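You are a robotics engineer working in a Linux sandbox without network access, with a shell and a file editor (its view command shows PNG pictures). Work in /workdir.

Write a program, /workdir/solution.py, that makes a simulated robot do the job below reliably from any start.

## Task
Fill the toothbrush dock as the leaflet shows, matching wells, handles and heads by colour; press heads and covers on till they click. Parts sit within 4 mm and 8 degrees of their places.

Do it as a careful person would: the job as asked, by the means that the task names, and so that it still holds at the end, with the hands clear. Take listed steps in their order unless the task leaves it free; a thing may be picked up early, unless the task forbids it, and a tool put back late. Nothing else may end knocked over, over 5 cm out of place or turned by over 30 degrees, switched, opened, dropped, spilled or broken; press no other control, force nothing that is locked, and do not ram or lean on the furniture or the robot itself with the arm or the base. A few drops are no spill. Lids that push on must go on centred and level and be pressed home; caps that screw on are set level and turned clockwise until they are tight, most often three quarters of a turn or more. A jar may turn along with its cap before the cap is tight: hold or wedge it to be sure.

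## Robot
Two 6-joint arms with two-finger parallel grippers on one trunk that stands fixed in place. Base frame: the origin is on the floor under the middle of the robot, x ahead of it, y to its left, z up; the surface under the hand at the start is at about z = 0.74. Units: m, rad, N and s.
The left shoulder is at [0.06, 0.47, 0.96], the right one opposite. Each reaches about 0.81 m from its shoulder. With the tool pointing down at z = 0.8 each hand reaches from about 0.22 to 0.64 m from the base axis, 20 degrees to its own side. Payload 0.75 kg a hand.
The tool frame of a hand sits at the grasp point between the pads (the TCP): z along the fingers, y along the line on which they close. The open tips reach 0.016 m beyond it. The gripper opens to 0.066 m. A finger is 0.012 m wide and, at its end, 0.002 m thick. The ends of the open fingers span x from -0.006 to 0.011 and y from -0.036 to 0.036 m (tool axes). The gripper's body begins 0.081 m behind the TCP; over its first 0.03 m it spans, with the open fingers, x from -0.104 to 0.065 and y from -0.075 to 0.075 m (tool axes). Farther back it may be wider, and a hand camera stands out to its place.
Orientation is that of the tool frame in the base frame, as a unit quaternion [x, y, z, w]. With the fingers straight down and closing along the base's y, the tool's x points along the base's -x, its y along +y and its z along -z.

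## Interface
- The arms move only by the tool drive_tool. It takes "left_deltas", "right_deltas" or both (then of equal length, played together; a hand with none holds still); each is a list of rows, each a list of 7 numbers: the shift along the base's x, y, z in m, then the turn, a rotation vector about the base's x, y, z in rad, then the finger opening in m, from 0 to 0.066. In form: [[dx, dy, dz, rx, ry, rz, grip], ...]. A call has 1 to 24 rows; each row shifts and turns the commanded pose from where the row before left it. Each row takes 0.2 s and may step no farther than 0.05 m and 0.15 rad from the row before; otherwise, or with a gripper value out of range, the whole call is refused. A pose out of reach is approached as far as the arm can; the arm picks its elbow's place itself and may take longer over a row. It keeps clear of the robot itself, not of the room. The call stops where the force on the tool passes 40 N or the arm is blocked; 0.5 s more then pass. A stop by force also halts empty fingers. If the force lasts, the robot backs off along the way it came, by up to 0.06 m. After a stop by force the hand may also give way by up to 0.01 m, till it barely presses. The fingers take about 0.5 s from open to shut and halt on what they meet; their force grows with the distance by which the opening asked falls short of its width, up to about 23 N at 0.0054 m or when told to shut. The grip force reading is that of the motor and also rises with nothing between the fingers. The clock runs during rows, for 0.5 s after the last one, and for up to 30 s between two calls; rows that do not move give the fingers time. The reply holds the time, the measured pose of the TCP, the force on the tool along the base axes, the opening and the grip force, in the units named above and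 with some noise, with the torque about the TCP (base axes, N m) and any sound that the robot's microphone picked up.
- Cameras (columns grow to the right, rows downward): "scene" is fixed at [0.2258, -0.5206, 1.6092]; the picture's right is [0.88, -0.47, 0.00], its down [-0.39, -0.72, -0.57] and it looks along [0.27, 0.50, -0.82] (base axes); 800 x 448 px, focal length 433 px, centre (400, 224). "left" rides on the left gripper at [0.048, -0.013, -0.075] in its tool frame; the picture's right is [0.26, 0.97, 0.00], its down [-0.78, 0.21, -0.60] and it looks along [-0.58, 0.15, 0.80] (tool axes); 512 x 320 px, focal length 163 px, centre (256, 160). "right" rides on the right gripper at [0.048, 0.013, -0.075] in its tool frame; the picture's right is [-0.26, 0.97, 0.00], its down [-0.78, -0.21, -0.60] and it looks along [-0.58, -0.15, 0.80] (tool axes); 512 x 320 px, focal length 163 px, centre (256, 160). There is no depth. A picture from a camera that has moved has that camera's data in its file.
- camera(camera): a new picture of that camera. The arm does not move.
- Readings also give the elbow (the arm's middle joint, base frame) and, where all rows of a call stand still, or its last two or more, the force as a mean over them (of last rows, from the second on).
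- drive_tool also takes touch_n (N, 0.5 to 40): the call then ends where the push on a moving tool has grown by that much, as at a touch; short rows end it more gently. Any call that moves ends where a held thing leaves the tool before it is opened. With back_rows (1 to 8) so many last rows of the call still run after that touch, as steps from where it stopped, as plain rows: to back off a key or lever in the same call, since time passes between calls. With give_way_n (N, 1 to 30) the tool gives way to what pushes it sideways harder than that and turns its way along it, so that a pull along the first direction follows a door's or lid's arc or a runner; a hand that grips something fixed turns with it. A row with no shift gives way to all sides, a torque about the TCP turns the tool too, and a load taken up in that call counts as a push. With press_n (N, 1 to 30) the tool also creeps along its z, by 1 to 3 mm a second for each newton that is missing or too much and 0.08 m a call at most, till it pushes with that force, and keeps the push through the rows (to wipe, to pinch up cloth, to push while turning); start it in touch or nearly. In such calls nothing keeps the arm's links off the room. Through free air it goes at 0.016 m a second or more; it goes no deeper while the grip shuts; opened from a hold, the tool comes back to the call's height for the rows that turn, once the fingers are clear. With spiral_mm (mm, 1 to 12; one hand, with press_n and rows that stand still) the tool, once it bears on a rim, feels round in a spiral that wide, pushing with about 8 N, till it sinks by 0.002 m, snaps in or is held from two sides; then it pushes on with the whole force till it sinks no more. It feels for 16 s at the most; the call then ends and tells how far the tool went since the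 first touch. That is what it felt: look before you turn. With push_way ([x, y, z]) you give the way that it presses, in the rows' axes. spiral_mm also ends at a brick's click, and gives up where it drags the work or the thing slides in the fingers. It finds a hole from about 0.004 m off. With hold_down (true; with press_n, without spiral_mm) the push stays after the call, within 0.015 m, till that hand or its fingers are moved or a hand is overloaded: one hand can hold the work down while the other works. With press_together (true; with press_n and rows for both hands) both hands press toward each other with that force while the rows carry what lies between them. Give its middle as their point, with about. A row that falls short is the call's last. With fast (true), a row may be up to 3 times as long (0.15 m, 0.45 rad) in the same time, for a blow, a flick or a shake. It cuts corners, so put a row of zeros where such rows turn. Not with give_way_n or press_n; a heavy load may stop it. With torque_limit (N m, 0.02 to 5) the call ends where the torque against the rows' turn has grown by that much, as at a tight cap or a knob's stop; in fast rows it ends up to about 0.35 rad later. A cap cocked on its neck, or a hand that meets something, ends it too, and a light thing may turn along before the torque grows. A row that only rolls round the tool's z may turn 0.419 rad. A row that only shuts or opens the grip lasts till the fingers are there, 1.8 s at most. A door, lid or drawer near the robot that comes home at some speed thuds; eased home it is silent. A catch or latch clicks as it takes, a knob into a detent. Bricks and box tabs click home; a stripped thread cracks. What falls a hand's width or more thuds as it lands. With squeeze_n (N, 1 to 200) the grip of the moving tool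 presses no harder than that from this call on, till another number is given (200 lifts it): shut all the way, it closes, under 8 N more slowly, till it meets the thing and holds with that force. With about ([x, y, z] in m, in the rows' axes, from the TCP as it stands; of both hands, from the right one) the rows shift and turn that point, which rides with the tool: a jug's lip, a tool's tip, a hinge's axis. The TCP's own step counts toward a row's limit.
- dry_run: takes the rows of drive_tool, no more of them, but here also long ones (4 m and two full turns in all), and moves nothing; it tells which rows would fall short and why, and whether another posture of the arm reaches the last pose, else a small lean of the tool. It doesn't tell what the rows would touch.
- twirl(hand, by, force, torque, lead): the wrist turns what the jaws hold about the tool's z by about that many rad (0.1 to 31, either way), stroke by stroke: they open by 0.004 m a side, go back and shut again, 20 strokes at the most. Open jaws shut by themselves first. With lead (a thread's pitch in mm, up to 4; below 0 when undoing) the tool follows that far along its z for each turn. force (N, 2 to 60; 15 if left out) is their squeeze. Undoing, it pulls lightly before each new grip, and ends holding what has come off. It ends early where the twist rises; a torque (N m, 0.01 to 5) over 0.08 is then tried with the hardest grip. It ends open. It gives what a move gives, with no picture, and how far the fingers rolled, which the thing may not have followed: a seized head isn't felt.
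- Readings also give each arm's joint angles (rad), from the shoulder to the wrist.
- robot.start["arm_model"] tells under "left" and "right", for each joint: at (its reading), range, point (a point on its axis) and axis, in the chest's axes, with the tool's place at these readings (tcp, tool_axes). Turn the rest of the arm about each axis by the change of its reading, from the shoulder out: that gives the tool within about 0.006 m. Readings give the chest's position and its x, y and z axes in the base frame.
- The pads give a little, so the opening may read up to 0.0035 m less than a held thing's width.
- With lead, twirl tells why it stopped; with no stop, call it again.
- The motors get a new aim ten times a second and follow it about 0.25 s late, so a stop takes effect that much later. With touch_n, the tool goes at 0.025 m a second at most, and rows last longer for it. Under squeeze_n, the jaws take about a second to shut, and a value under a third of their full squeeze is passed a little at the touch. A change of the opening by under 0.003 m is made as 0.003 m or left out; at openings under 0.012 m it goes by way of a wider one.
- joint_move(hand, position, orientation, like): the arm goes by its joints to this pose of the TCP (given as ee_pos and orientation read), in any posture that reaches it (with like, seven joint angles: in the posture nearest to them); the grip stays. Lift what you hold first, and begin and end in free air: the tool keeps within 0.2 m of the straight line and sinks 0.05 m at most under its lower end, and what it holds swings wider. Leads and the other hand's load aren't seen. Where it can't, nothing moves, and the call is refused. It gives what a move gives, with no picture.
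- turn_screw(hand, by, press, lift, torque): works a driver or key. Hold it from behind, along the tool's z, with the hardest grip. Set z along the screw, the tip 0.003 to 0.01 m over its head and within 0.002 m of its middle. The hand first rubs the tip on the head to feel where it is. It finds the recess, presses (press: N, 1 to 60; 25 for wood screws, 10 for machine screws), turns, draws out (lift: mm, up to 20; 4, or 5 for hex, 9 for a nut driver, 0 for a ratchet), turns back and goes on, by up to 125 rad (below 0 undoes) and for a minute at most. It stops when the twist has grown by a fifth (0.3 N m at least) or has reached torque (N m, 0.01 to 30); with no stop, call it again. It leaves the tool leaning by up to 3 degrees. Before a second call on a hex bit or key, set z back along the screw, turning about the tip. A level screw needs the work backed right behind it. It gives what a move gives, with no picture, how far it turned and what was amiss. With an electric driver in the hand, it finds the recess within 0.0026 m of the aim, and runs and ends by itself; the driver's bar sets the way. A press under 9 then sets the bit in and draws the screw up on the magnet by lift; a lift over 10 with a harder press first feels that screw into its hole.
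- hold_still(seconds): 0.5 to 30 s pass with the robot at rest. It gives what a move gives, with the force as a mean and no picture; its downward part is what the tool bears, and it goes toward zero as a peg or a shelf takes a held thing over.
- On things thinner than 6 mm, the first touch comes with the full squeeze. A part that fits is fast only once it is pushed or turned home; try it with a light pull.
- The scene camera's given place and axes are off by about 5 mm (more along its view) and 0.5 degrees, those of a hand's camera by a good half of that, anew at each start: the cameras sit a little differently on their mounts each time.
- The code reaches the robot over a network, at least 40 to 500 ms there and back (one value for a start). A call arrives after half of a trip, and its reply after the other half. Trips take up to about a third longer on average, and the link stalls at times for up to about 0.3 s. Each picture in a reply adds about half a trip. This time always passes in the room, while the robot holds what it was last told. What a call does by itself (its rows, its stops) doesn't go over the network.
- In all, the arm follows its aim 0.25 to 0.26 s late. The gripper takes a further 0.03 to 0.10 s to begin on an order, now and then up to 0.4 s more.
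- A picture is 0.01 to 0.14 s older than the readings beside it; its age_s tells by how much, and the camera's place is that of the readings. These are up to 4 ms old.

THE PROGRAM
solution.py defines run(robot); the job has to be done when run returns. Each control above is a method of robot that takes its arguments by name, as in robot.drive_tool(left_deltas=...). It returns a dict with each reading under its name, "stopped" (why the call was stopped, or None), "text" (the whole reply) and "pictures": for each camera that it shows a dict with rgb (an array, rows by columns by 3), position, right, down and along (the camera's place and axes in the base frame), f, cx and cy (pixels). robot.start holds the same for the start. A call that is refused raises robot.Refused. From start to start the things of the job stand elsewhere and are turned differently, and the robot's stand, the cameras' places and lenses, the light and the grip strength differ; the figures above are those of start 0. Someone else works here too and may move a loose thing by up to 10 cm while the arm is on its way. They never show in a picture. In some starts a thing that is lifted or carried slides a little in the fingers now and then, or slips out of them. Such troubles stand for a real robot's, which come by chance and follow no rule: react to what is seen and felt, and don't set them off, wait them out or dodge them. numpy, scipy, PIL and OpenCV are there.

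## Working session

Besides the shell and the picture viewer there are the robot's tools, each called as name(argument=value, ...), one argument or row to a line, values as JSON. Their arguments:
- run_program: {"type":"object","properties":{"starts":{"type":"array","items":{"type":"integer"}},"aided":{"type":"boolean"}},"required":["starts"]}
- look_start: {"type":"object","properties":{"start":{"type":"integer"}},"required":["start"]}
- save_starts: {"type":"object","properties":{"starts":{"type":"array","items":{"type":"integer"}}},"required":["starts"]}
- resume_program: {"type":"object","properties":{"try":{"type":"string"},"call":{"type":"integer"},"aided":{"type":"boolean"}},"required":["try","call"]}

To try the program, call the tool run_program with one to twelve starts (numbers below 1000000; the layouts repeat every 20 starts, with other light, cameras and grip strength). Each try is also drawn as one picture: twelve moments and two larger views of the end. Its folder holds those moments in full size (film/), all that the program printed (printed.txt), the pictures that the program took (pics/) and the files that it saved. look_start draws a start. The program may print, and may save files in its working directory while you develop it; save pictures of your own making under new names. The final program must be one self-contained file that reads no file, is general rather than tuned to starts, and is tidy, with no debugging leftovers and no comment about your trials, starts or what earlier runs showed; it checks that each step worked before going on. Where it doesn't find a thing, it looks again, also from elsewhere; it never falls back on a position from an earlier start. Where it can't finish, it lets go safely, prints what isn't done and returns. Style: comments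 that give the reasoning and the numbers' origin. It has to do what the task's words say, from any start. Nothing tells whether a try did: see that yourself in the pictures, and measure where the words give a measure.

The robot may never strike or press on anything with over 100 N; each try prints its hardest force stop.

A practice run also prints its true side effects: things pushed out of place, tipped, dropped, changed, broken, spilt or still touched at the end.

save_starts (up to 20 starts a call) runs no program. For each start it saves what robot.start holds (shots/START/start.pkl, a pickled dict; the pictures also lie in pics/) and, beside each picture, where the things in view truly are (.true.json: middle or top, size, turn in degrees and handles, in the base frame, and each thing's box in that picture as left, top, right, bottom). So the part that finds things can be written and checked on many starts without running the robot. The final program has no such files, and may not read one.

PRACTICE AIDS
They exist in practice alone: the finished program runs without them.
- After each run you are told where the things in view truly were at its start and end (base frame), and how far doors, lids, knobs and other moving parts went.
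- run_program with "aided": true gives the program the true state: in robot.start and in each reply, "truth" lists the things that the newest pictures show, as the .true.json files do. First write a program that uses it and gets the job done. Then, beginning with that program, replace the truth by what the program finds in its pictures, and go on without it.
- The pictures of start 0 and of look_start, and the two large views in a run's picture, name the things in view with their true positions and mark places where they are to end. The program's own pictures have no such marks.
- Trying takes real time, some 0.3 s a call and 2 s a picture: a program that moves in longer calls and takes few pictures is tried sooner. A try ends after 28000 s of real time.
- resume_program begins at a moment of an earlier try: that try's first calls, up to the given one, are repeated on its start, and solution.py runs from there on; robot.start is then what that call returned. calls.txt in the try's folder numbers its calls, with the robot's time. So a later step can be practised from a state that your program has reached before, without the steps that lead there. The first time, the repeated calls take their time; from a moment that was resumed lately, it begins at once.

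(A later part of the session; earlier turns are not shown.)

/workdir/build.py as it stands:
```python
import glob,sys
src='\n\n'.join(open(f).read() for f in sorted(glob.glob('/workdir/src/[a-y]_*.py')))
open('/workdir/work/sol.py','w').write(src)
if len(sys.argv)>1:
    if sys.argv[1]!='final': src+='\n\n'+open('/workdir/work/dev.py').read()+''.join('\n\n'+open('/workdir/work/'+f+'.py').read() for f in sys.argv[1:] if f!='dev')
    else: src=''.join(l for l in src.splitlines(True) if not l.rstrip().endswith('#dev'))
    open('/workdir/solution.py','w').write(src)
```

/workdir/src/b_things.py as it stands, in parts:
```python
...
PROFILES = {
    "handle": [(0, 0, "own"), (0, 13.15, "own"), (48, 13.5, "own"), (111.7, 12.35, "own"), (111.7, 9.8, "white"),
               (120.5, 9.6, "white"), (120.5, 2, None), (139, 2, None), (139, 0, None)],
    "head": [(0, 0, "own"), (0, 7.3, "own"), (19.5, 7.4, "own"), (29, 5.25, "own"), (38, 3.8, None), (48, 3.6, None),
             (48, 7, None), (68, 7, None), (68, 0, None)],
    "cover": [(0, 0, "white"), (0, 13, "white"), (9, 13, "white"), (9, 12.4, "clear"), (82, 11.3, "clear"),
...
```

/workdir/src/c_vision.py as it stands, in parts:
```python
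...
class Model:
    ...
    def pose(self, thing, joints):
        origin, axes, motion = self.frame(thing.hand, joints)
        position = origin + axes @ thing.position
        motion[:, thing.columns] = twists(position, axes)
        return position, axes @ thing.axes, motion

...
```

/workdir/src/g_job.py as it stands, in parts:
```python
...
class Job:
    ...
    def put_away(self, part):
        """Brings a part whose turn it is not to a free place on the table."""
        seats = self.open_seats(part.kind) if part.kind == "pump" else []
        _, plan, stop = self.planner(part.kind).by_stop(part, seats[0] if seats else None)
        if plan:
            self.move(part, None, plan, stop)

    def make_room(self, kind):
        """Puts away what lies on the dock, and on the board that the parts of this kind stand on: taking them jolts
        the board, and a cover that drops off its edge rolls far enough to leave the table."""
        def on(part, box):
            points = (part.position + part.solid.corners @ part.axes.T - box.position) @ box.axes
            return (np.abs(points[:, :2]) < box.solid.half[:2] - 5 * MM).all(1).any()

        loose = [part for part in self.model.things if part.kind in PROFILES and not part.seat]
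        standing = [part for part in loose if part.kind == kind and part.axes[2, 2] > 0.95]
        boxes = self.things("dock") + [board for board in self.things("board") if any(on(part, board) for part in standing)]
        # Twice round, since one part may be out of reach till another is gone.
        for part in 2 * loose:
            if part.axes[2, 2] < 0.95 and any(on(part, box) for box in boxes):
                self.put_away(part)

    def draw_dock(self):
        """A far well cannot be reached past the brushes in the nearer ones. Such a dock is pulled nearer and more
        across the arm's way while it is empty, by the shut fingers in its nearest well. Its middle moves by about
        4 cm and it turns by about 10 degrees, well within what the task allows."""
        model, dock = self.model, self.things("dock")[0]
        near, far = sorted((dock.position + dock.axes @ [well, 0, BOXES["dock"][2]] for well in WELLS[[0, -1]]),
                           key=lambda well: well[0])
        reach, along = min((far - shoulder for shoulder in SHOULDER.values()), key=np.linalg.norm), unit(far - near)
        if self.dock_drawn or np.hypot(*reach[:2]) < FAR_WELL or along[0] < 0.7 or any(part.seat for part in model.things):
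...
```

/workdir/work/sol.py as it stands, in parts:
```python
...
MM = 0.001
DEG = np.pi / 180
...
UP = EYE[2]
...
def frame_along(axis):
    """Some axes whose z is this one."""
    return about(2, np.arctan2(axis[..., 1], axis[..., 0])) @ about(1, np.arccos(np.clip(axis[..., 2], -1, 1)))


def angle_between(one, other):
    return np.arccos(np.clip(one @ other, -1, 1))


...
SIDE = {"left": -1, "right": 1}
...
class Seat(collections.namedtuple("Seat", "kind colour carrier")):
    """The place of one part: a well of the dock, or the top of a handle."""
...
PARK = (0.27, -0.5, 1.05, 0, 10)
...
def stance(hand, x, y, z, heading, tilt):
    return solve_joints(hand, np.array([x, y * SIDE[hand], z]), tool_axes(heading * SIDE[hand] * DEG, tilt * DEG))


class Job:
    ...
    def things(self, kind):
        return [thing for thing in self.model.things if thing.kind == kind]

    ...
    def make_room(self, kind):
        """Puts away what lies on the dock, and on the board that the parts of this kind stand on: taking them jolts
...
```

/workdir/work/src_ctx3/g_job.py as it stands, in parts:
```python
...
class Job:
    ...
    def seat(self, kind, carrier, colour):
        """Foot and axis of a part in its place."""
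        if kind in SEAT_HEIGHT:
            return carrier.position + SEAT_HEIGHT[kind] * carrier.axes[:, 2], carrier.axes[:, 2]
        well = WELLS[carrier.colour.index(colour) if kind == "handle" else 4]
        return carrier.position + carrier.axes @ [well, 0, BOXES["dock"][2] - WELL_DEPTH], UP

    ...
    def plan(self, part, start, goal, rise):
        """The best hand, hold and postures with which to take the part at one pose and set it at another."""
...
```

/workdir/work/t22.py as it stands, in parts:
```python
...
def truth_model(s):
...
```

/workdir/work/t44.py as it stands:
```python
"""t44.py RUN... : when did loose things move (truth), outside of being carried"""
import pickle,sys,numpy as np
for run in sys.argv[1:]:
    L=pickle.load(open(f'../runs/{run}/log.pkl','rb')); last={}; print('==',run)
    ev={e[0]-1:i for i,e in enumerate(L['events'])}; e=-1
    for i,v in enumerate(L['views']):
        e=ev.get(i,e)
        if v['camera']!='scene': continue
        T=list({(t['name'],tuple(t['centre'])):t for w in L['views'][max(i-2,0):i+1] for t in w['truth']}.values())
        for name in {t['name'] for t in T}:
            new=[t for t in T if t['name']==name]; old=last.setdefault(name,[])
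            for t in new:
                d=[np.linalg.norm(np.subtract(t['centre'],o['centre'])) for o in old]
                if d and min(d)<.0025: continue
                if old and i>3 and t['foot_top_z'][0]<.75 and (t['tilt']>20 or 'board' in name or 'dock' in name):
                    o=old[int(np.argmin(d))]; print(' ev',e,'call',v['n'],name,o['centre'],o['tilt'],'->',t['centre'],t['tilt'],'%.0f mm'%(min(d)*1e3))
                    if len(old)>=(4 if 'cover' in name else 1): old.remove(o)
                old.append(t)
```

```bash
cd /workdir/work && cat > t50.py <<'E'
from t22 import *
for i in sys.argv[1:]:
    m=truth_model(int(i)); job=Job.__new__(Job); job.model=m; job.rng=np.random.default_rng(0); job.mishaps=0
    class R: joints={h:stance(h,*PARK) for h in SIDE}
    job.rig=R; out=[]
    def move(part,seat,plan,stop):
        out.append('%s%s %s %.1f/%.0f -> %s %s'%(part.kind,(part.position[:2]*1e3).round(),plan.hand,plan.cost,angle_between(-plan.hold.ways[0],UP)/DEG,stop[0][:2],'up' if stop[1][2]>.5 else 'lie'))
        part.position,part.axes=stop[0],frame_along(stop[1])
    job.move=move; job.make_room('handle'); d=job.things('dock')[0]
    for h in job.things('handle'): h.seat=Seat('handle',h.colour,d); h.position=h.seat.pose()[0]
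    job.make_room('head'); print(i,*out,sep='; ',flush=True)
E
export OMP_NUM_THREADS=1; (python3 t50.py 0 1 2 3 4 5 6 7 8 9 > a.txt 2>&1 & python3 t50.py 10 11 12 13 14 15 16 17 18 19 > b.txt 2>&1; wait); cat a.txt b.txt | cut -c1-260
```

```text
0; pump[505.  64.] left 0.5/80 -> [ 0.33 -0.03] up; cover[ 470. -369.] right 1.5/80 -> [ 0.33 -0.24] up; cover[ 536. -162.] right 2.3/80 -> [ 0.33 -0.36] up; cover[ 562. -224.] right 4.6/100 -> [ 0.44 -0.1 ] lie
1
2; cover[ 464. -137.] right 2.6/80 -> [ 0.39 -0.03] up
3
4
5
6; cover[ 499. -304.] right 1.5/70 -> [ 0.33 -0.09] up; cover[ 486. -227.] right 3.4/80 -> [ 0.29 -0.21] lie; cover[ 525. -290.] right 1.1/50 -> [0.42 0.15] up
7; cover[ 550. -305.] right 3.6/100 -> [ 0.31 -0.07] lie
8; cover[ 610. -339.] right 4.7/100 -> [ 0.31 -0.04] lie; cover[ 505. -359.] right 2.6/80 -> [ 0.33 -0.12] up
9; cover[ 470. -153.] right 2.1/90 -> [0.42 0.  ] up; cover[ 456. -305.] right 1.0/80 -> [ 0.33 -0.06] up
10; cover[547. -99.] right 1.6/80 -> [0.42 0.06] up; cover[ 503. -300.] right 1.6/80 -> [ 0.39 -0.24] up
11; cover[ 542. -312.] right 2.5/120 -> [ 0.35 -0.1 ] lie; cover[ 615. -198.] right 3.4/60 -> [ 0.42 -0.42] up
12
13; cover[ 586. -246.] right 2.8/110 -> [ 0.4  -0.07] lie
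14
15; cover[ 606. -324.] right 3.3/80 -> [ 0.31 -0.1 ] lie
16; cover[ 442. -125.] right 3.3/90 -> [ 0.31 -0.13] lie; cover[ 554. -323.] right 2.3/100 -> [ 0.32 -0.24] lie
17; cover[ 567. -291.] right 4.2/80 -> [ 0.31 -0.28] lie
18; cover[ 561. -265.] right 2.7/90 -> [ 0.41 -0.07] lie; cover[ 516. -323.] right 3.2/120 -> [ 0.46 -0.07] lie
19; cover[ 621. -237.] right 3.3/60 -> [0.33 0.06] up; cover[ 460. -207.] right 0.4/50 -> [ 0.36 -0.21] up
```

```bash
cd /workdir && python3 - <<'E'
G='src/g_job.py'; s=open(G).read()
a=s.index("    def make_room(self, kind):"); b=s.index("    def draw_dock(self):")
s=s[:a]+'''    def make_room(self, kind):
        """Puts away what lies on the dock, and what leans on the board that the parts of this kind stand on: taking
        them jolts the board, and a cover that drops off its edge rolls far enough to leave the table."""
        def on(part, box):
            points = (part.position + part.solid.corners @ part.axes.T - box.position) @ box.axes
            return (np.abs(points[:, :2]) < box.solid.half[:2] - 5 * MM).all(1).any()

        loose = [part for part in self.model.things if part.kind in PROFILES and not part.seat]
        boards = [board for board in self.things("board")
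                  if any(part.kind == kind and part.axes[2, 2] > 0.95 and on(part, board) for part in loose)]
        # Twice round, since one part may be out of reach till another is gone. A cover with one end on a board
        # slopes by 8 in 84 mm.
        for part in 2 * loose:
            slope = abs(part.axes[2, 2])
            if slope < 0.95 and any(on(part, box) for box in self.things("dock") + boards * (slope > 0.055)):
                self.put_away(part)

'''+s[b:]
s=s.replace("boards * (slope > 0.055)","(boards if slope > 0.055 else [])")
open(G,'w').write(s)
E
python3 build.py p_all
```

```text
(no output)
```

run_program(
  starts=[5,13,8,3,9,10,17,19,16,18,15,7],
  aided=true,
)

```text
start 5: the program ran to its end; ended at 1265 s after 652 calls; force stops 0; side effects: none; picture: runs/019_start5/film.png
truly, at the start (base frame, m): toothbrush dock middle [0.572, 0.071, 0.758], turned 163.0 degrees; blue toothbrush handle middle [0.6, 0.292, 0.817], turned -97.0 degrees; pink toothbrush handle middle [0.608, 0.364, 0.817], turned -97.0 degrees; green toothbrush handle middle [0.591, 0.221, 0.817], turned -97.0 degrees; yellow toothbrush handle middle [0.53, 0.264, 0.817], turned -97.0 degrees; toothpaste pump middle [0.478, 0.264, 0.803], turned 147.0 degrees; blue brush head middle [0.533, -0.243, 0.782], turned -90.0 degrees; brush cover middle [0.537, -0.08, 0.753], turned -118.0 degrees; pink brush head middle [0.534, -0.343, 0.782], turned -90.0 degrees; brush cover middle [0.531, -0.423, 0.753], turned 2.0 degrees; green brush head middle [0.533, -0.193, 0.782], turned -90.0 degrees; brush cover middle [0.574, -0.395, 0.757], turned -150.0 degrees; yellow brush head middle [0.534, -0.293, 0.782], turned -90.0 degrees;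 brush cover middle [0.476, -0.336, 0.758], turned 99.0 degrees; brush head board middle [0.566, -0.267, 0.749], turned -90.0 degrees
truly, at the end (base frame, m): toothbrush dock middle [0.568, 0.069, 0.758], turned 164.0 degrees; blue toothbrush handle middle [0.678, 0.038, 0.821], turned -90.0 degrees; pink toothbrush handle middle [0.627, 0.052, 0.821], turned -111.0 degrees; green toothbrush handle middle [0.573, 0.067, 0.821], turned -119.0 degrees; yellow toothbrush handle middle [0.52, 0.083, 0.821], turned -130.0 degrees; toothpaste pump middle [0.46, 0.099, 0.815], turned 112.0 degrees; blue brush head middle [0.678, 0.037, 0.907], turned -64.0 degrees; brush cover middle [0.52, 0.083, 0.906], turned -83.0 degrees; pink brush head middle [0.627, 0.052, 0.907], turned -15.0 degrees; brush cover middle [0.573, 0.067, 0.906], turned 129.0 degrees; green brush head middle [0.573, 0.067, 0.907], turned -68.0 degrees; brush cover middle [0.627, 0.052, 0.906], turned -178.0 degrees; yellow brush head middle [0.52, 0.083, 0.907], turned -41.0 degrees; brush cover middle [0.678, 0.038, 0.906], turned 95.0 degrees
the dock is filled

start 13: the program ran to its end; ended at 1586 s after 745 calls; force stops 0; side effects: none; picture: runs/019_start13/film.png
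truly, at the start (base frame, m): toothbrush dock middle [0.584, 0.091, 0.758], turned -15.0 degrees; blue toothbrush handle middle [0.606, 0.367, 0.817], turned -90.0 degrees; pink toothbrush handle middle [0.606, 0.439, 0.817], turned -90.0 degrees; green toothbrush handle middle [0.606, 0.295, 0.817], turned -90.0 degrees; yellow toothbrush handle middle [0.54, 0.331, 0.817], turned -90.0 degrees; toothpaste pump middle [0.481, 0.262, 0.803], turned -17.0 degrees; blue brush head middle [0.537, -0.193, 0.782], turned -91.0 degrees; brush cover middle [0.599, -0.093, 0.753], turned 173.0 degrees; pink brush head middle [0.534, -0.293, 0.782], turned -91.0 degrees; brush cover middle [0.581, -0.354, 0.753], turned -141.0 degrees; green brush head middle [0.538, -0.143, 0.782], turned -91.0 degrees; brush cover middle [0.628, -0.242, 0.761], turned 5.0 degrees; yellow brush head middle [0.535, -0.243, 0.782], turned -91.0 degrees; brush cover middle [0.534, -0.35, 0.753], turned -148.0 degrees; brush head board middle [0.568, -0.219, 0.749], turned -91.0 degrees
truly, at the end (base frame, m): toothbrush dock middle [0.579, 0.089, 0.758], turned -14.0 degrees; blue toothbrush handle middle [0.467, 0.117, 0.821], turned -143.0 degrees; pink toothbrush handle middle [0.52, 0.105, 0.821], turned -144.0 degrees; green toothbrush handle middle [0.573, 0.092, 0.821], turned -117.0 degrees; yellow toothbrush handle middle [0.627, 0.078, 0.821], turned -53.0 degrees; toothpaste pump middle [0.481, 0.262, 0.803], turned -17.0 degrees; blue brush head middle [0.467, 0.117, 0.907], turned -39.0 degrees; brush cover middle [0.627, 0.078, 0.906], turned -49.0 degrees; pink brush head middle [0.52, 0.105, 0.907], turned -51.0 degrees; brush cover middle [0.52, 0.105, 0.906], turned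 -114.0 degrees; green brush head middle [0.573, 0.092, 0.907], turned -52.0 degrees; brush cover middle [0.467, 0.117, 0.906], turned -128.0 degrees; yellow brush head middle [0.627, 0.078, 0.907], turned -130.0 degrees; brush cover middle [0.573, 0.092, 0.906], turned -102.0 degrees
looking again, since a pump is missing or out of reach
looking again, since a pump is missing or out of reach
looking again, since a pump is missing or out of reach
looking again, since a pump is missing or out of reach
looking again, since a pump is missing or out of reach
not done: 1 x pump

start 8: the program ran to its end; ended at 2761 s after 1210 calls; force stops 0; side effects: tb cover on the floor; picture: runs/019_start8/film.png
truly, at the start (base frame, m): toothbrush dock middle [0.581, 0.009, 0.758], turned -92.0 degrees; blue toothbrush handle middle [0.612, 0.305, 0.817], turned -88.0 degrees; pink toothbrush handle middle [0.609, 0.377, 0.817], turned -88.0 degrees; green toothbrush handle middle [0.615, 0.233, 0.817], turned -88.0 degrees; yellow toothbrush handle middle [0.547, 0.267, 0.817], turned -88.0 degrees; toothpaste pump middle [0.441, 0.111, 0.757], turned -80.0 degrees; blue brush head middle [0.522, -0.238, 0.782], turned -87.0 degrees; brush cover middle [0.602, -0.38, 0.756], turned -101.0 degrees; pink brush head middle [0.527, -0.338, 0.782], turned -87.0 degrees; brush cover middle [0.378, -0.215, 0.753], turned 180.0 degrees; green brush head middle [0.519, -0.188, 0.782], turned -87.0 degrees; brush cover middle [0.542, -0.378, 0.757], turned -27.0 degrees; yellow brush head middle [0.524, -0.288, 0.782], turned -87.0 degrees; brush cover middle [0.4, -0.306, 0.753], turned 157.0 degrees; brush head board middle [0.555, -0.261, 0.749], turned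 -87.0 degrees; handle board middle [0.579, 0.304, 0.744], turned -88.0 degrees
truly, at the end (base frame, m): toothbrush dock middle [0.581, 0.009, 0.758], turned -92.0 degrees; blue toothbrush handle middle [0.585, 0.124, 0.821], turned -111.0 degrees; pink toothbrush handle middle [0.584, 0.069, 0.821], turned -91.0 degrees; green toothbrush handle middle [0.385, 0.247, 0.809], turned -176.0 degrees; yellow toothbrush handle middle [0.579, -0.04, 0.821], turned -89.0 degrees; toothpaste pump middle [0.577, -0.102, 0.815], turned 117.0 degrees; blue brush head middle [0.585, 0.124, 0.907], turned -18.0 degrees; brush cover middle [0.584, 0.069, 0.906], turned 66.0 degrees; pink brush head middle [0.584, 0.069, 0.907], turned -71.0 degrees; brush cover middle [0.585, 0.124, 0.906], turned 33.0 degrees; green brush head middle [0.385, 0.247, 0.895], turned -79.0 degrees; yellow brush head middle [0.579, -0.04, 0.907], turned 10.0 degrees; brush cover middle [0.579, -0.04, 0.906], turned -70.0 degrees
looking again, since the left hand does not get to its place
looking again, since the cover is not where it was
looking again, since not all parts are in sight
looking again, since the green handle is not where it was
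looking again, since not all parts are in sight
looking again, since the cover is not where it was
looking again, since the green head is not where it was
looking again, since the left hand finds no free way
looking again, since not all parts are in sight
looking again, since not all parts are in sight
looking again, since the cover does not go in
looking again, since the right arm fell short: stopped in row 7 (right hand): the held thing left the tool; the commanded pose is now the measured one
looking again, since not all parts are in sight
not done: 1 x handle, 1 x head, 1 x cover

start 3: the program ran to its end; ended at 1551 s after 754 calls; force stops 0; side effects: none; picture: runs/019_start3/film.png
truly, at the start (base frame, m): toothbrush dock middle [0.589, 0.123, 0.758], turned -86.0 degrees; blue toothbrush handle middle [0.618, 0.415, 0.817], turned -88.0 degrees; pink toothbrush handle middle [0.615, 0.487, 0.817], turned -88.0 degrees; green toothbrush handle middle [0.621, 0.343, 0.817], turned -88.0 degrees; yellow toothbrush handle middle [0.554, 0.376, 0.817], turned -88.0 degrees; toothpaste pump middle [0.523, 0.428, 0.811], turned 90.0 degrees; blue brush head middle [0.538, -0.14, 0.782], turned -90.0 degrees; brush cover middle [0.477, -0.068, 0.753], turned 82.0 degrees; pink brush head middle [0.538, -0.24, 0.782], turned -90.0 degrees; brush cover middle [0.571, -0.304, 0.753], turned 30.0 degrees; green brush head middle [0.538, -0.09, 0.782], turned -90.0 degrees; brush cover middle [0.513, -0.301, 0.753], turned 28.0 degrees; yellow brush head middle [0.538, -0.19, 0.782], turned -90.0 degrees; brush cover middle [0.607, -0.04, 0.752], turned 93.0 degrees; brush head board middle [0.57, -0.165, 0.749], turned -90.0 degrees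; handle board middle [0.585, 0.413, 0.744], turned -88.0 degrees
truly, at the end (base frame, m): toothbrush dock middle [0.589, 0.123, 0.758], turned -86.0 degrees; blue toothbrush handle middle [0.579, 0.239, 0.821], turned -113.0 degrees; pink toothbrush handle middle [0.583, 0.183, 0.821], turned -96.0 degrees; green toothbrush handle middle [0.589, 0.128, 0.821], turned -121.0 degrees; yellow toothbrush handle middle [0.593, 0.074, 0.821], turned 144.0 degrees; toothpaste pump middle [0.598, 0.011, 0.815], turned 85.0 degrees; blue brush head middle [0.579, 0.239, 0.907], turned -66.0 degrees; brush cover middle [0.589, 0.128, 0.906], turned -141.0 degrees; pink brush head middle [0.583, 0.183, 0.907], turned -75.0 degrees; brush cover middle [0.583, 0.183, 0.906], turned -97.0 degrees; green brush head middle [0.589, 0.128, 0.907], turned -5.0 degrees; brush cover middle [0.593, 0.074, 0.906], turned -153.0 degrees; yellow brush head middle [0.593, 0.074, 0.907], turned -61.0 degrees; brush cover middle [0.607, -0.04, 0.752], turned 93.0 degrees; handle board middle [0.585, 0.413, 0.744], turned -88.0 degrees
looking again, since a cover is missing or out of reach
looking again, since a cover is missing or out of reach
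looking again, since a cover is missing or out of reach
looking again, since a cover is missing or out of reach
looking again, since a cover is missing or out of reach
not done: 1 x cover

start 9: the program ran to its end; ended at 1179 s after 673 calls; force stops 0; side effects: none; picture: runs/019_start9/film.png
truly, at the start (base frame, m): toothbrush dock middle [0.607, 0.056, 0.758], turned -75.0 degrees; blue toothbrush handle middle [0.545, 0.361, 0.817], turned -88.0 degrees; pink toothbrush handle middle [0.542, 0.433, 0.817], turned -88.0 degrees; green toothbrush handle middle [0.548, 0.289, 0.817], turned -88.0 degrees; yellow toothbrush handle middle [0.481, 0.322, 0.817], turned -88.0 degrees; toothpaste pump middle [0.462, 0.267, 0.811], turned -40.0 degrees; blue brush head middle [0.488, -0.19, 0.782], turned -90.0 degrees; brush cover middle [0.424, -0.159, 0.757], turned 112.0 degrees; pink brush head middle [0.488, -0.29, 0.782], turned -90.0 degrees; brush cover middle [0.445, -0.12, 0.759], turned 127.0 degrees; green brush head middle [0.488, -0.14, 0.782], turned -90.0 degrees; brush cover middle [0.557, -0.386, 0.753], turned 133.0 degrees; yellow brush head middle [0.488, -0.24, 0.782], turned -90.0 degrees; brush cover middle [0.468, -0.345, 0.753], turned -74.0 degrees; brush head board middle [0.52, -0.215, 0.749], turned -90.0 degrees; handle board middle [0.512, 0.359, 0.744], turned -88.0 degrees
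truly, at the end (base frame, m): toothbrush dock middle [0.607, 0.056, 0.758], turned -75.0 degrees; blue toothbrush handle middle [0.576, 0.167, 0.821], turned -96.0 degrees; pink toothbrush handle middle [0.592, 0.115, 0.821], turned -94.0 degrees; green toothbrush handle middle [0.605, 0.06, 0.821], turned 157.0 degrees; yellow toothbrush handle middle [0.621, 0.007, 0.821], turned -77.0 degrees; toothpaste pump middle [0.636, -0.053, 0.815], turned -71.0 degrees; blue brush head middle [0.576, 0.167, 0.907], turned -76.0 degrees; brush cover middle [0.621, 0.007, 0.906], turned 137.0 degrees; pink brush head middle [0.592, 0.115, 0.907], turned -32.0 degrees; brush cover middle [0.605, 0.06, 0.906], turned -103.0 degrees; green brush head middle [0.605, 0.06, 0.907], turned -72.0 degrees; brush cover middle [0.576, 0.167, 0.906], turned 57.0 degrees; yellow brush head middle [0.621, 0.007, 0.907], turned -59.0 degrees; brush cover middle [0.592, 0.115, 0.906], turned -105.0 degrees; handle board middle [0.512, 0.359, 0.744], turned -88.0 degrees
the dock is filled

start 10: the program ran to its end; ended at 1174 s after 583 calls; force stops 0; side effects: none; picture: runs/019_start10/film.png
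truly, at the start (base frame, m): toothbrush dock middle [0.541, -0.078, 0.758], turned 9.0 degrees; blue toothbrush handle middle [0.616, 0.26, 0.817], turned -87.0 degrees; pink toothbrush handle middle [0.612, 0.332, 0.817], turned -87.0 degrees; green toothbrush handle middle [0.62, 0.188, 0.817], turned -87.0 degrees; yellow toothbrush handle middle [0.552, 0.22, 0.817], turned -87.0 degrees; toothpaste pump middle [0.522, 0.45, 0.757], turned 4.0 degrees; blue brush head middle [0.528, -0.289, 0.782], turned -85.0 degrees; brush cover middle [0.55, -0.141, 0.753], turned -86.0 degrees; pink brush head middle [0.538, -0.388, 0.782], turned -85.0 degrees; brush cover middle [0.468, -0.323, 0.753], turned -147.0 degrees; green brush head middle [0.524, -0.239, 0.782], turned -85.0 degrees; brush cover middle [0.597, -0.333, 0.79], turned -85.0 degrees; yellow brush head middle [0.533, -0.339, 0.782], turned -85.0 degrees; brush cover middle [0.624, -0.441, 0.757], turned -19.0 degrees; brush head board middle [0.563, -0.311, 0.749], turned -85.0 degrees; handle board middle [0.583, 0.258, 0.744], turned -87.0 degrees
truly, at the end (base frame, m): toothbrush dock middle [0.541, -0.078, 0.758], turned 9.0 degrees; blue toothbrush handle middle [0.427, -0.096, 0.821], turned -100.0 degrees; pink toothbrush handle middle [0.483, -0.087, 0.821], turned -153.0 degrees; green toothbrush handle middle [0.536, -0.079, 0.821], turned -143.0 degrees; yellow toothbrush handle middle [0.59, -0.07, 0.821], turned -149.0 degrees; toothpaste pump middle [0.653, -0.061, 0.815], turned -27.0 degrees; blue brush head middle [0.427, -0.096, 0.907], turned -43.0 degrees; brush cover middle [0.483, -0.087, 0.906], turned -119.0 degrees; pink brush head middle [0.483, -0.087, 0.907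], turned -25.0 degrees; brush cover middle [0.427, -0.096, 0.906], turned -128.0 degrees; green brush head middle [0.536, -0.079, 0.907], turned -18.0 degrees; brush cover middle [0.536, -0.079, 0.906], turned -84.0 degrees; yellow brush head middle [0.59, -0.07, 0.907], turned -135.0 degrees; brush cover middle [0.59, -0.07, 0.906], turned -111.0 degrees
the dock is filled

start 17: the program ran to its end; ended at 932 s after 554 calls; force stops 0; side effects: none; picture: runs/019_start17/film.png
truly, at the start (base frame, m): toothbrush dock middle [0.537, 0.025, 0.758], turned -169.0 degrees; blue toothbrush handle middle [0.552, 0.354, 0.817], turned -82.0 degrees; pink toothbrush handle middle [0.541, 0.425, 0.817], turned -82.0 degrees; green toothbrush handle middle [0.562, 0.283, 0.817], turned -82.0 degrees; yellow toothbrush handle middle [0.492, 0.308, 0.817], turned -82.0 degrees; toothpaste pump middle [0.465, 0.382, 0.811], turned 31.0 degrees; blue brush head middle [0.488, -0.19, 0.782], turned -90.0 degrees; brush cover middle [0.679, -0.39, 0.753], turned 146.0 degrees; pink brush head middle [0.488, -0.29, 0.782], turned -90.0 degrees; brush cover middle [0.405, -0.159, 0.753], turned 137.0 degrees; green brush head middle [0.488, -0.14, 0.782], turned -90.0 degrees; brush cover middle [0.526, -0.298, 0.761], turned -170.0 degrees; yellow brush head middle [0.488, -0.24, 0.782], turned -90.0 degrees; brush cover middle [0.384, -0.097, 0.753], turned 12.0 degrees; brush head board middle [0.52, -0.215, 0.749], turned -90.0 degrees; handle board middle [0.519, 0.349, 0.744], turned -82.0 degrees
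truly, at the end (base frame, m): toothbrush dock middle [0.537, 0.025, 0.758], turned -169.0 degrees; blue toothbrush handle middle [0.65, 0.046, 0.821], turned -55.0 degrees; pink toothbrush handle middle [0.597, 0.036, 0.821], turned -31.0 degrees; green toothbrush handle middle [0.542, 0.026, 0.821], turned -128.0 degrees; yellow toothbrush handle middle [0.489, 0.016, 0.821], turned -137.0 degrees; toothpaste pump middle [0.427, 0.003, 0.815], turned 0.0 degrees; blue brush head middle [0.65, 0.046, 0.907], turned 50.0 degrees; brush cover middle [0.489, 0.016, 0.906], turned 88.0 degrees; pink brush head middle [0.597, 0.036, 0.907], turned -56.0 degrees; brush cover middle [0.542, 0.026, 0.906], turned 30.0 degrees; green brush head middle [0.542, 0.026, 0.907], turned -23.0 degrees; brush cover middle [0.65, 0.046, 0.906], turned -79.0 degrees; yellow brush head middle [0.489, 0.016, 0.907], turned -143.0 degrees; brush cover middle [0.597, 0.036, 0.906], turned 137.0 degrees; handle board middle [0.519, 0.349, 0.744], turned -82.0 degrees
the dock is filled

start 19: the program ran to its end; ended at 1411 s after 672 calls; force stops 0; side effects: none; picture: runs/019_start19/film.png
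truly, at the start (base frame, m): toothbrush dock middle [0.51, 0.003, 0.758], turned -149.0 degrees; blue toothbrush handle middle [0.563, 0.259, 0.817], turned -85.0 degrees; pink toothbrush handle middle [0.557, 0.331, 0.817], turned -85.0 degrees; green toothbrush handle middle [0.569, 0.188, 0.817], turned -85.0 degrees; yellow toothbrush handle middle [0.5, 0.218, 0.817], turned -85.0 degrees; toothpaste pump middle [0.487, 0.393, 0.803], turned 165.0 degrees; blue brush head middle [0.492, -0.278, 0.782], turned -93.0 degrees; brush cover middle [0.58, -0.227, 0.76], turned 166.0 degrees; pink brush head middle [0.487, -0.378, 0.782], turned -93.0 degrees; brush cover middle [0.671, -0.469, 0.753], turned 154.0 degrees; green brush head middle [0.495, -0.228, 0.782], turned -93.0 degrees; brush cover middle [0.439, -0.243, 0.758], turned -120.0 degrees; yellow brush head middle [0.49, -0.328, 0.782], turned -93.0 degrees; brush cover middle [0.489, -0.422, 0.753], turned 166.0 degrees; brush head board middle [0.523, -0.305, 0.749], turned -93.0 degrees
truly, at the end (base frame, m): toothbrush dock middle [0.51, 0.003, 0.758], turned -149.0 degrees; blue toothbrush handle middle [0.61, 0.061, 0.821], turned -53.0 degrees; pink toothbrush handle middle [0.562, 0.034, 0.821], turned -28.0 degrees; green toothbrush handle middle [0.515, 0.005, 0.821], turned -129.0 degrees; yellow toothbrush handle middle [0.468, -0.022, 0.821], turned -71.0 degrees; toothpaste pump middle [0.414, -0.054, 0.815], turned 123.0 degrees; blue brush head middle [0.61, 0.061, 0.907], turned 140.0 degrees; brush cover middle [0.515, 0.005, 0.906], turned -139.0 degrees; pink brush head middle [0.562, 0.034, 0.907], turned -76.0 degrees; brush cover middle [0.562, 0.034, 0.906], turned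 46.0 degrees; green brush head middle [0.515, 0.005, 0.907], turned -132.0 degrees; brush cover middle [0.61, 0.061, 0.906], turned -32.0 degrees; yellow brush head middle [0.468, -0.022, 0.907], turned -94.0 degrees; brush cover middle [0.468, -0.022, 0.906], turned -121.0 degrees; brush head board middle [0.521, -0.304, 0.749], turned -93.0 degrees
the dock is filled

start 16: the program ran to its end; ended at 1228 s after 606 calls; force stops 0; side effects: none; picture: runs/019_start16/film.png
truly, at the start (base frame, m): toothbrush dock middle [0.544, 0.048, 0.758], turned 33.0 degrees; blue toothbrush handle middle [0.568, 0.356, 0.817], turned -96.0 degrees; pink toothbrush handle middle [0.576, 0.428, 0.817], turned -96.0 degrees; green toothbrush handle middle [0.561, 0.284, 0.817], turned -96.0 degrees; yellow toothbrush handle middle [0.499, 0.327, 0.817], turned -96.0 degrees; toothpaste pump middle [0.464, 0.236, 0.803], turned 40.0 degrees; blue brush head middle [0.498, -0.193, 0.782], turned -96.0 degrees; brush cover middle [0.456, -0.086, 0.752], turned 70.0 degrees; pink brush head middle [0.488, -0.293, 0.782], turned -96.0 degrees; brush cover middle [0.596, -0.061, 0.753], turned 30.0 degrees; green brush head middle [0.504, -0.143, 0.782], turned -96.0 degrees; brush cover middle [0.597, -0.421, 0.753], turned -45.0 degrees; yellow brush head middle [0.493, -0.243, 0.782], turned -96.0 degrees; brush cover middle [0.52, -0.298, 0.761], turned 144.0 degrees; brush head board middle [0.528, -0.221, 0.749], turned -96.0 degrees; handle board middle [0.536, 0.359, 0.744], turned -96.0 degrees
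truly, at the end (base frame, m): toothbrush dock middle [0.544, 0.048, 0.758], turned 33.0 degrees; blue toothbrush handle middle [0.447, -0.014, 0.821], turned -96.0 degrees; pink toothbrush handle middle [0.493, 0.015, 0.821], turned -106.0 degrees; green toothbrush handle middle [0.54, 0.045, 0.821], turned 177.0 degrees; yellow toothbrush handle middle [0.587, 0.074, 0.821], turned -72.0 degrees; toothpaste pump middle [0.638, 0.109, 0.815], turned 25.0 degrees; blue brush head middle [0.447, -0.014, 0.907], turned -126.0 degrees; brush cover middle [0.54, 0.045, 0.906], turned -163.0 degrees; pink brush head middle [0.493, 0.015, 0.907], turned 175.0 degrees; brush cover middle [0.493, 0.015, 0.906], turned -169.0 degrees; green brush head middle [0.54, 0.045, 0.907], turned -31.0 degrees; brush cover middle [0.587, 0.074, 0.906], turned -86.0 degrees; yellow brush head middle [0.587, 0.074, 0.907], turned -67.0 degrees; brush cover middle [0.447, -0.014, 0.906], turned -50.0 degrees; handle board middle [0.536, 0.359, 0.744], turned -96.0 degrees
the dock is filled

start 18: the program ran to its end; ended at 1067 s after 587 calls; force stops 0; side effects: none; picture: runs/019_start18/film.png
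truly, at the start (base frame, m): toothbrush dock middle [0.514, 0.084, 0.758], turned 160.0 degrees; blue toothbrush handle middle [0.545, 0.37, 0.817], turned -90.0 degrees; pink toothbrush handle middle [0.545, 0.442, 0.817], turned -90.0 degrees; green toothbrush handle middle [0.544, 0.298, 0.817], turned -90.0 degrees; yellow toothbrush handle middle [0.479, 0.334, 0.817], turned -90.0 degrees; toothpaste pump middle [0.428, 0.425, 0.803], turned 102.0 degrees; blue brush head middle [0.488, -0.191, 0.782], turned -92.0 degrees; brush cover middle [0.483, -0.353, 0.753], turned 37.0 degrees; pink brush head middle [0.485, -0.291, 0.782], turned -92.0 degrees; brush cover middle [0.424, -0.317, 0.753], turned 146.0 degrees; green brush head middle [0.49, -0.141, 0.782], turned -92.0 degrees; brush cover middle [0.575, -0.226, 0.76], turned 70.0 degrees; yellow brush head middle [0.486, -0.241, 0.782], turned -92.0 degrees; brush cover middle [0.557, -0.332, 0.757], turned -12.0 degrees; brush head board middle [0.519, -0.217, 0.749], turned -92.0 degrees; handle board middle [0.512, 0.37, 0.744], turned -90.0 degrees
truly, at the end (base frame, m): toothbrush dock middle [0.514, 0.084, 0.758], turned 160.0 degrees; blue toothbrush handle middle [0.622, 0.044, 0.821], turned -54.0 degrees; pink toothbrush handle middle [0.571, 0.064, 0.821], turned -99.0 degrees; green toothbrush handle middle [0.519, 0.083, 0.821], turned -128.0 degrees; yellow toothbrush handle middle [0.467, 0.102, 0.821], turned -109.0 degrees; toothpaste pump middle [0.408, 0.123, 0.815], turned 45.0 degrees; blue brush head middle [0.622, 0.044, 0.907], turned -65.0 degrees; brush cover middle [0.622, 0.044, 0.906], turned -147.0 degrees; pink brush head middle [0.571, 0.064, 0.907], turned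 -102.0 degrees; brush cover middle [0.571, 0.064, 0.906], turned -126.0 degrees; green brush head middle [0.519, 0.083, 0.907], turned -97.0 degrees; brush cover middle [0.467, 0.102, 0.906], turned -94.0 degrees; yellow brush head middle [0.467, 0.102, 0.907], turned -51.0 degrees; brush cover middle [0.519, 0.083, 0.906], turned -113.0 degrees; handle board middle [0.512, 0.37, 0.744], turned -90.0 degrees
the dock is filled

start 15: the program ran to its end; ended at 853 s after 494 calls; force stops 0; side effects: none; picture: runs/019_start15/film.png
truly, at the start (base frame, m): toothbrush dock middle [0.514, 0.087, 0.758], turned 145.0 degrees; blue toothbrush handle middle [0.571, 0.347, 0.817], turned -89.0 degrees; pink toothbrush handle middle [0.569, 0.419, 0.817], turned -89.0 degrees; green toothbrush handle middle [0.572, 0.275, 0.817], turned -89.0 degrees; yellow toothbrush handle middle [0.506, 0.309, 0.817], turned -89.0 degrees; toothpaste pump middle [0.431, 0.325, 0.803], turned 164.0 degrees; blue brush head middle [0.488, -0.19, 0.782], turned -90.0 degrees; brush cover middle [0.552, -0.14, 0.79], turned -90.0 degrees; pink brush head middle [0.488, -0.29, 0.782], turned -90.0 degrees; brush cover middle [0.578, -0.293, 0.76], turned 132.0 degrees; green brush head middle [0.488, -0.14, 0.782], turned -90.0 degrees; brush cover middle [0.429, -0.155, 0.753], turned 107.0 degrees; yellow brush head middle [0.488, -0.24, 0.782], turned -90.0 degrees; brush cover middle [0.429, -0.327, 0.753], turned 82.0 degrees; brush head board middle [0.52, -0.215, 0.749], turned -90.0 degrees; handle board middle [0.538, 0.346, 0.744], turned -89.0 degrees
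truly, at the end (base frame, m): toothbrush dock middle [0.514, 0.087, 0.758], turned 145.0 degrees; pink toothbrush handle middle [0.564, 0.052, 0.821], turned -150.0 degrees; green toothbrush handle middle [0.519, 0.084, 0.821], turned -122.0 degrees; yellow toothbrush handle middle [0.473, 0.117, 0.821], turned -111.0 degrees; toothpaste pump middle [0.422, 0.152, 0.815], turned 158.0 degrees; blue brush head middle [0.608, 0.021, 0.907], turned -58.0 degrees; brush cover middle [0.608, 0.021, 0.906], turned -48.0 degrees; pink brush head middle [0.564, 0.052, 0.907], turned -52.0 degrees; brush cover middle [0.473, 0.117, 0.906], turned -140.0 degrees; green brush head middle [0.519, 0.084, 0.907], turned -39.0 degrees; brush cover middle [0.564, 0.052, 0.906], turned -137.0 degrees; yellow brush head middle [0.473, 0.117, 0.907], turned -75.0 degrees; brush cover middle [0.519, 0.084, 0.906], turned -131.0 degrees; handle board middle [0.538, 0.346, 0.744], turned -89.0 degrees
the dock is filled

start 7: the program ran to its end; ended at 1044 s after 549 calls; force stops 0; side effects: none; picture: runs/019_start7/film.png
truly, at the start (base frame, m): toothbrush dock middle [0.518, 0.088, 0.758], turned 126.0 degrees; blue toothbrush handle middle [0.55, 0.359, 0.817], turned -96.0 degrees; pink toothbrush handle middle [0.557, 0.431, 0.817], turned -96.0 degrees; green toothbrush handle middle [0.543, 0.288, 0.817], turned -96.0 degrees; yellow toothbrush handle middle [0.481, 0.33, 0.817], turned -96.0 degrees; toothpaste pump middle [0.376, 0.435, 0.757], turned -94.0 degrees; blue brush head middle [0.491, -0.194, 0.782], turned -85.0 degrees; brush cover middle [0.57, -0.268, 0.761], turned 61.0 degrees; pink brush head middle [0.499, -0.294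, 0.782], turned -85.0 degrees; brush cover middle [0.384, -0.36, 0.753], turned -135.0 degrees; green brush head middle [0.487, -0.144, 0.782], turned -85.0 degrees; brush cover middle [0.513, -0.363, 0.753], turned -34.0 degrees; yellow brush head middle [0.495, -0.244, 0.782], turned -85.0 degrees; brush cover middle [0.591, -0.4, 0.753], turned 116.0 degrees; brush head board middle [0.525, -0.216, 0.749], turned -85.0 degrees; handle board middle [0.517, 0.363, 0.744], turned -96.0 degrees
truly, at the end (base frame, m): toothbrush dock middle [0.518, 0.088, 0.758], turned 126.0 degrees; blue toothbrush handle middle [0.587, -0.004, 0.821], turned -56.0 degrees; pink toothbrush handle middle [0.554, 0.04, 0.821], turned -108.0 degrees; toothpaste pump middle [0.451, 0.179, 0.815], turned 49.0 degrees; blue brush head middle [0.587, -0.004, 0.907], turned -38.0 degrees; brush cover middle [0.554, 0.04, 0.906], turned -96.0 degrees; brush cover middle [0.487, 0.128, 0.906], turned 158.0 degrees; brush cover middle [0.587, -0.004, 0.906], turned 107.0 degrees; yellow brush head middle [0.487, 0.128, 0.907], turned -78.0 degrees; brush cover middle [0.521, 0.085, 0.906], turned -1.0 degrees; handle board middle [0.517, 0.363, 0.744], turned -96.0 degrees
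looking again, since the cover is not in the fingers
the dock is filled
```

```bash
cd /workdir
grep -h "pulled\|dock moved" runs/019_start5/debug.txt runs/019_start13/debug.txt; echo; grep -h "^fit\|^aside" runs/019_start5/debug.txt | cut -c1-150; echo; grep -n "^fit\|^aside\|TROUBLE\|!!\|gone\|^survey" runs/019_start8/debug.txt | cut -c1-170
```

```text
  pulled [27.4 21.1  5.8] [ 6.5  5.7 -0.2]
  pulled [22.4 18.2  5.9] [5.  3.9 4.3]
  pulled [-1.4 -0.1 -0.9] [-0.4  0.8 -0.4]
  dock moved [-3.3 -1.6 -0. ] turned 1.0
  pulled [27.9 21.8  6.7] [8.9 2.7 1. ]
  pulled [23.1 18.7  6.6] [8.3 1.7 4.1]
  pulled [0.1 0.3 2.4] [ 1.8 -0.1  0. ]
  dock moved [-5.4 -1.7  0. ] turned 1.3

fit blue handle left t 223 cost 4.13 slant 80 [99.5  0.  28.3] q [ 0.7  1.1  1.   0.1 -0.4 -0.2]
fit pink handle left t 284 cost 0.51 slant 70 [82.4  0.  32.1] q [ 0.8  1.   1.2  0.9 -0.5 -0.8]
fit green handle left t 330 cost 0.14 slant 30 [51.  0. 87.] q [ 0.7  0.9  1.  -0.   0.7 -0.1]
fit yellow handle left t 374 cost 0.07 slant 20 [31.6  0.  82.9] q [ 0.7  0.8  1.1 -0.1  0.9 -0. ]
aside cover right t 414 cost 1.34 slant 80 [60.6  0.  18.6] q [ 0.7  0.8  2.  -0.7 -1.1  0.2] [390. -60. 740.] [0. 0. 1.]
aside cover right t 474 cost 2.38 slant 70 [47.2  0.  27.2] q [ 0.4  0.7  2.3 -1.  -1.1  0.2] [ 390. -180.  740.] [0. 0. 1.]
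aside blue head right t 525 cost 0.37 slant 20 [10.   0.  26.4] q [ 1.1  0.8  1.4 -0.1  0.7  0.1] [330.  30. 740.] [0. 0. 1.]
fit blue head left t 581 cost 1.43 slant 60 [20.  0. 18.] q [ 0.6  1.   0.7  0.6  0.4 -0.8]
aside pink head right t 653 cost 0.31 slant 20 [10.   0.  26.4] q [ 1.1  0.8  1.4 -0.1  0.7  0.1] [330.  30. 740.] [0. 0. 1.]
fit pink head left t 701 cost 0.50 slant 50 [18.1  0.  20.7] q [ 0.6  0.9  1.   0.5  0.5 -0.8]
fit green head right t 780 cost 0.89 slant 60 [20.  0. 18.] q [ 0.8  1.   0.8  0.6  0.4 -0.8]
fit yellow head right t 840 cost 0.59 slant 60 [20.  0. 18.] q [ 0.8  0.9  1.   0.9  0.4 -1.1]
fit cover left t 902 cost 5.73 slant 60 [62.4  0.  42.5] q [ 0.6  1.   0.8  0.1  0.4 -0.2]
fit cover left t 1001 cost 1.50 slant 50 [55.6  0.  52.2] q [ 0.7  0.8  1.  -0.   0.5 -0.1]
fit cover right t 1064 cost 1.34 slant 90 [61.5  0.   8.5] q [ 0.8  1.   1.1 -0.2 -0.5  0.2]
fit cover right t 1134 cost 3.91 slant 100 [61.1  0.   1.4] q [ 0.9  1.   1.3  0.  -0.8 -0. ]
fit pump left t 1203 cost 0.10 slant 20 [29.2  0.  76.3] q [ 0.7  0.6  1.4  0.2  0.8 -0.8]

40:survey t 92 16 things; missing []
41:fit green handle left t 92 cost 0.49 slant 40 [65.9  0.  82.8] q [ 0.7  0.9  1.  -0.1  0.6 -0. ]
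71:fit pink handle left t 178 cost 0.12 slant 30 [45.   0.  76.6] q [ 0.7  0.9  1.  -0.1  0.7 -0. ]
93:TROUBLE the left hand does not get to its place
96:survey t 326 16 things; missing []
97:fit pink handle left t 326 cost 0.08 slant 30 [46.3 -0.5 76.2] q [ 0.7  0.9  1.  -0.1  0.7 -0. ]
118:fit yellow handle left t 366 cost 1.45 slant 70 [94.7  0.  41.7] q [ 1.   1.1  0.9  1.5 -0.7 -1.4]
143:fit blue handle left t 422 cost 0.03 slant 30 [45.   0.  76.6] q [ 0.6  0.8  1.2 -0.1  0.6 -0. ]
170:aside cover right t 480 cost 3.51 slant 120 [ 69.   0. -26.] q [ 0.9  0.8  1.4 -0.7  0.7  1.4] [378. -60. 753.] [1. 0. 0.]
178:  !! 229 heard: thud
186:aside cover right t 537 cost 2.97 slant 70 [67.9  0.  34.8] q [ 0.7  0.6  2.3 -0.1 -1.   0. ] [ 420. -120.  740.] [0. 0. 1.]
190:TROUBLE the cover is not where it was
192:  gone cover
195:survey t 647 15 things; missing [('cover', None)]
196:TROUBLE not all parts are in sight
200:survey t 729 15 things; missing [('cover', None)]
201:fit pink head right t 729 cost 1.08 slant 60 [20.  0. 18.] q [ 0.9  1.   0.8 -0.7  0.4  0.8]
224:  !! 345 heard: snap
231:fit green head right t 796 cost 0.50 slant 50 [18.1  0.  20.7] q [ 0.8  0.9  1.  -0.5  0.5  0.6]
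257:  !! 381 heard: snap
264:aside blue head right t 862 cost 0.49 slant 30 [13.  0. 25.] q [ 0.9  0.9  1.2 -0.1  0.5  0.1] [450.  30. 740.] [0. 0. 1.]
276:fit blue head left t 903 cost 0.32 slant 20 [10.   0.  26.4] q [ 0.6  0.8  0.9 -0.1  1.1 -0.1]
301:  !! 441 heard: snap
308:fit yellow head right t 975 cost 0.45 slant 40 [15.7  0.  23.1] q [ 0.7  0.8  1.1 -0.   0.6  0.1]
332:  !! 474 heard: snap
339:fit cover right t 1037 cost 1.41 slant 90 [61.5  0.   8.5] q [ 0.9  0.9  1.3  0.8 -0.8 -0.6]
375:TROUBLE the green handle is not where it was
377:  gone green handle
378:  gone green head
391:survey t 1228 15 things; missing [('cover', None)]
392:TROUBLE not all parts are in sight
401:survey t 1316 15 things; missing [('cover', None)]
402:aside cover right t 1316 cost 0.36 slant 85 [68.5 -0.4 12.5] q [ 0.5  0.9  1.7 -1.3 -1.3  0.5] [420. -60. 740.] [0. 0. 1.]
409:TROUBLE the cover is not where it was
411:  gone cover
421:survey t 1458 15 things; missing [('cover', None)]
422:fit green handle left t 1458 cost 2.73 slant 70 [68.3  0.  26.9] q [ 0.9  1.1  1.1  1.4 -0.8 -1.2]
429:  !! 657 right hand out of reach, approached as far as the arm can: row 17 (row 17: the arm can't take that pose from this posture; short by 0.007 m and 0.035 rad)
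435:TROUBLE the green head is not where it was
436:TROUBLE the left hand finds no free way
438:  gone green head
454:survey t 1619 14 things; missing [('head', 'green'), ('cover', None)]
455:TROUBLE not all parts are in sight
471:survey t 1710 14 things; missing [('head', 'green'), ('cover', None)]
472:TROUBLE not all parts are in sight
488:survey t 1791 14 things; missing [('head', 'green'), ('cover', None)]
489:aside green handle left t 1791 cost 0.02 slant 70 [73.  -1.1 18.6] q [ 0.5  0.5  2.5 -0.5 -1.2 -0.1] [390. 240. 740.] [0. 0. 1.]
496:fit cover right t 1830 cost 2.06 slant 90 [71.5  0.   8.5] q [ 0.8  1.   1.1  0.2 -0.5 -0.2]
569:TROUBLE the cover does not go in
579:survey t 2064 16 things; missing []
580:fit cover right t 2064 cost 0.50 slant 88 [70.5 -0.1  7.4] q [ 0.8  1.   1.1  0.4 -0.5 -0.4]
601:  !! 920 heard: snap
608:aside cover right t 2130 cost 1.34 slant 80 [60.6  0.  18.6] q [ 0.8  0.8  2.  -0.3 -1.1  0.1] [420. -30. 740.] [0. 0. 1.]
622:fit cover right t 2192 cost 0.33 slant 40 [39.8  0.  47.4] q [ 0.7  0.8  1.  -0.1  0.7  0.1]
653:  !! 992 heard: snap
660:aside cover right t 2284 cost 1.65 slant 80 [60.6  0.  18.6] q [ 0.8  0.8  2.  -0.3 -1.1  0.1] [420. -30. 740.] [0. 0. 1.]
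674:fit cover left t 2339 cost 0.14 slant 30 [31.5  0.  53.2] q [ 0.6  0.7  1.1 -0.   0.8 -0.2]
700:  !! 1055 heard: snap
707:fit pump right t 2410 cost 4.48 slant 70 [86.7  0.  41.6] q [ 0.6  0.7  1.7 -0.  -0.5 -0. ]
717:  !! 1077 stopped in row 7 (right hand): the held thing left the tool; the commanded pose is now the measured one
719:TROUBLE the right arm fell short: stopped in row 7 (right hand): the held thing left the tool; the commanded pose is now the measured one
721:  gone green head
722:  gone cover
734:survey t 2536 14 things; missing [('head', 'green'), ('cover', None)]
735:TROUBLE not all parts are in sight
743:survey t 2614 15 things; missing [('cover', None)]
744:aside pump left t 2614 cost 2.34 slant 80 [64.6  0.  19.3] q [ 0.9  0.8  1.9 -0.3 -1.   0. ] [420.   0. 740.] [0. 0. 1.]
756:fit pump right t 2674 cost 0.12 slant 30 [41.5  0.  70.5] q [ 0.6  0.8  1.2  0.   0.6 -0. ]
```

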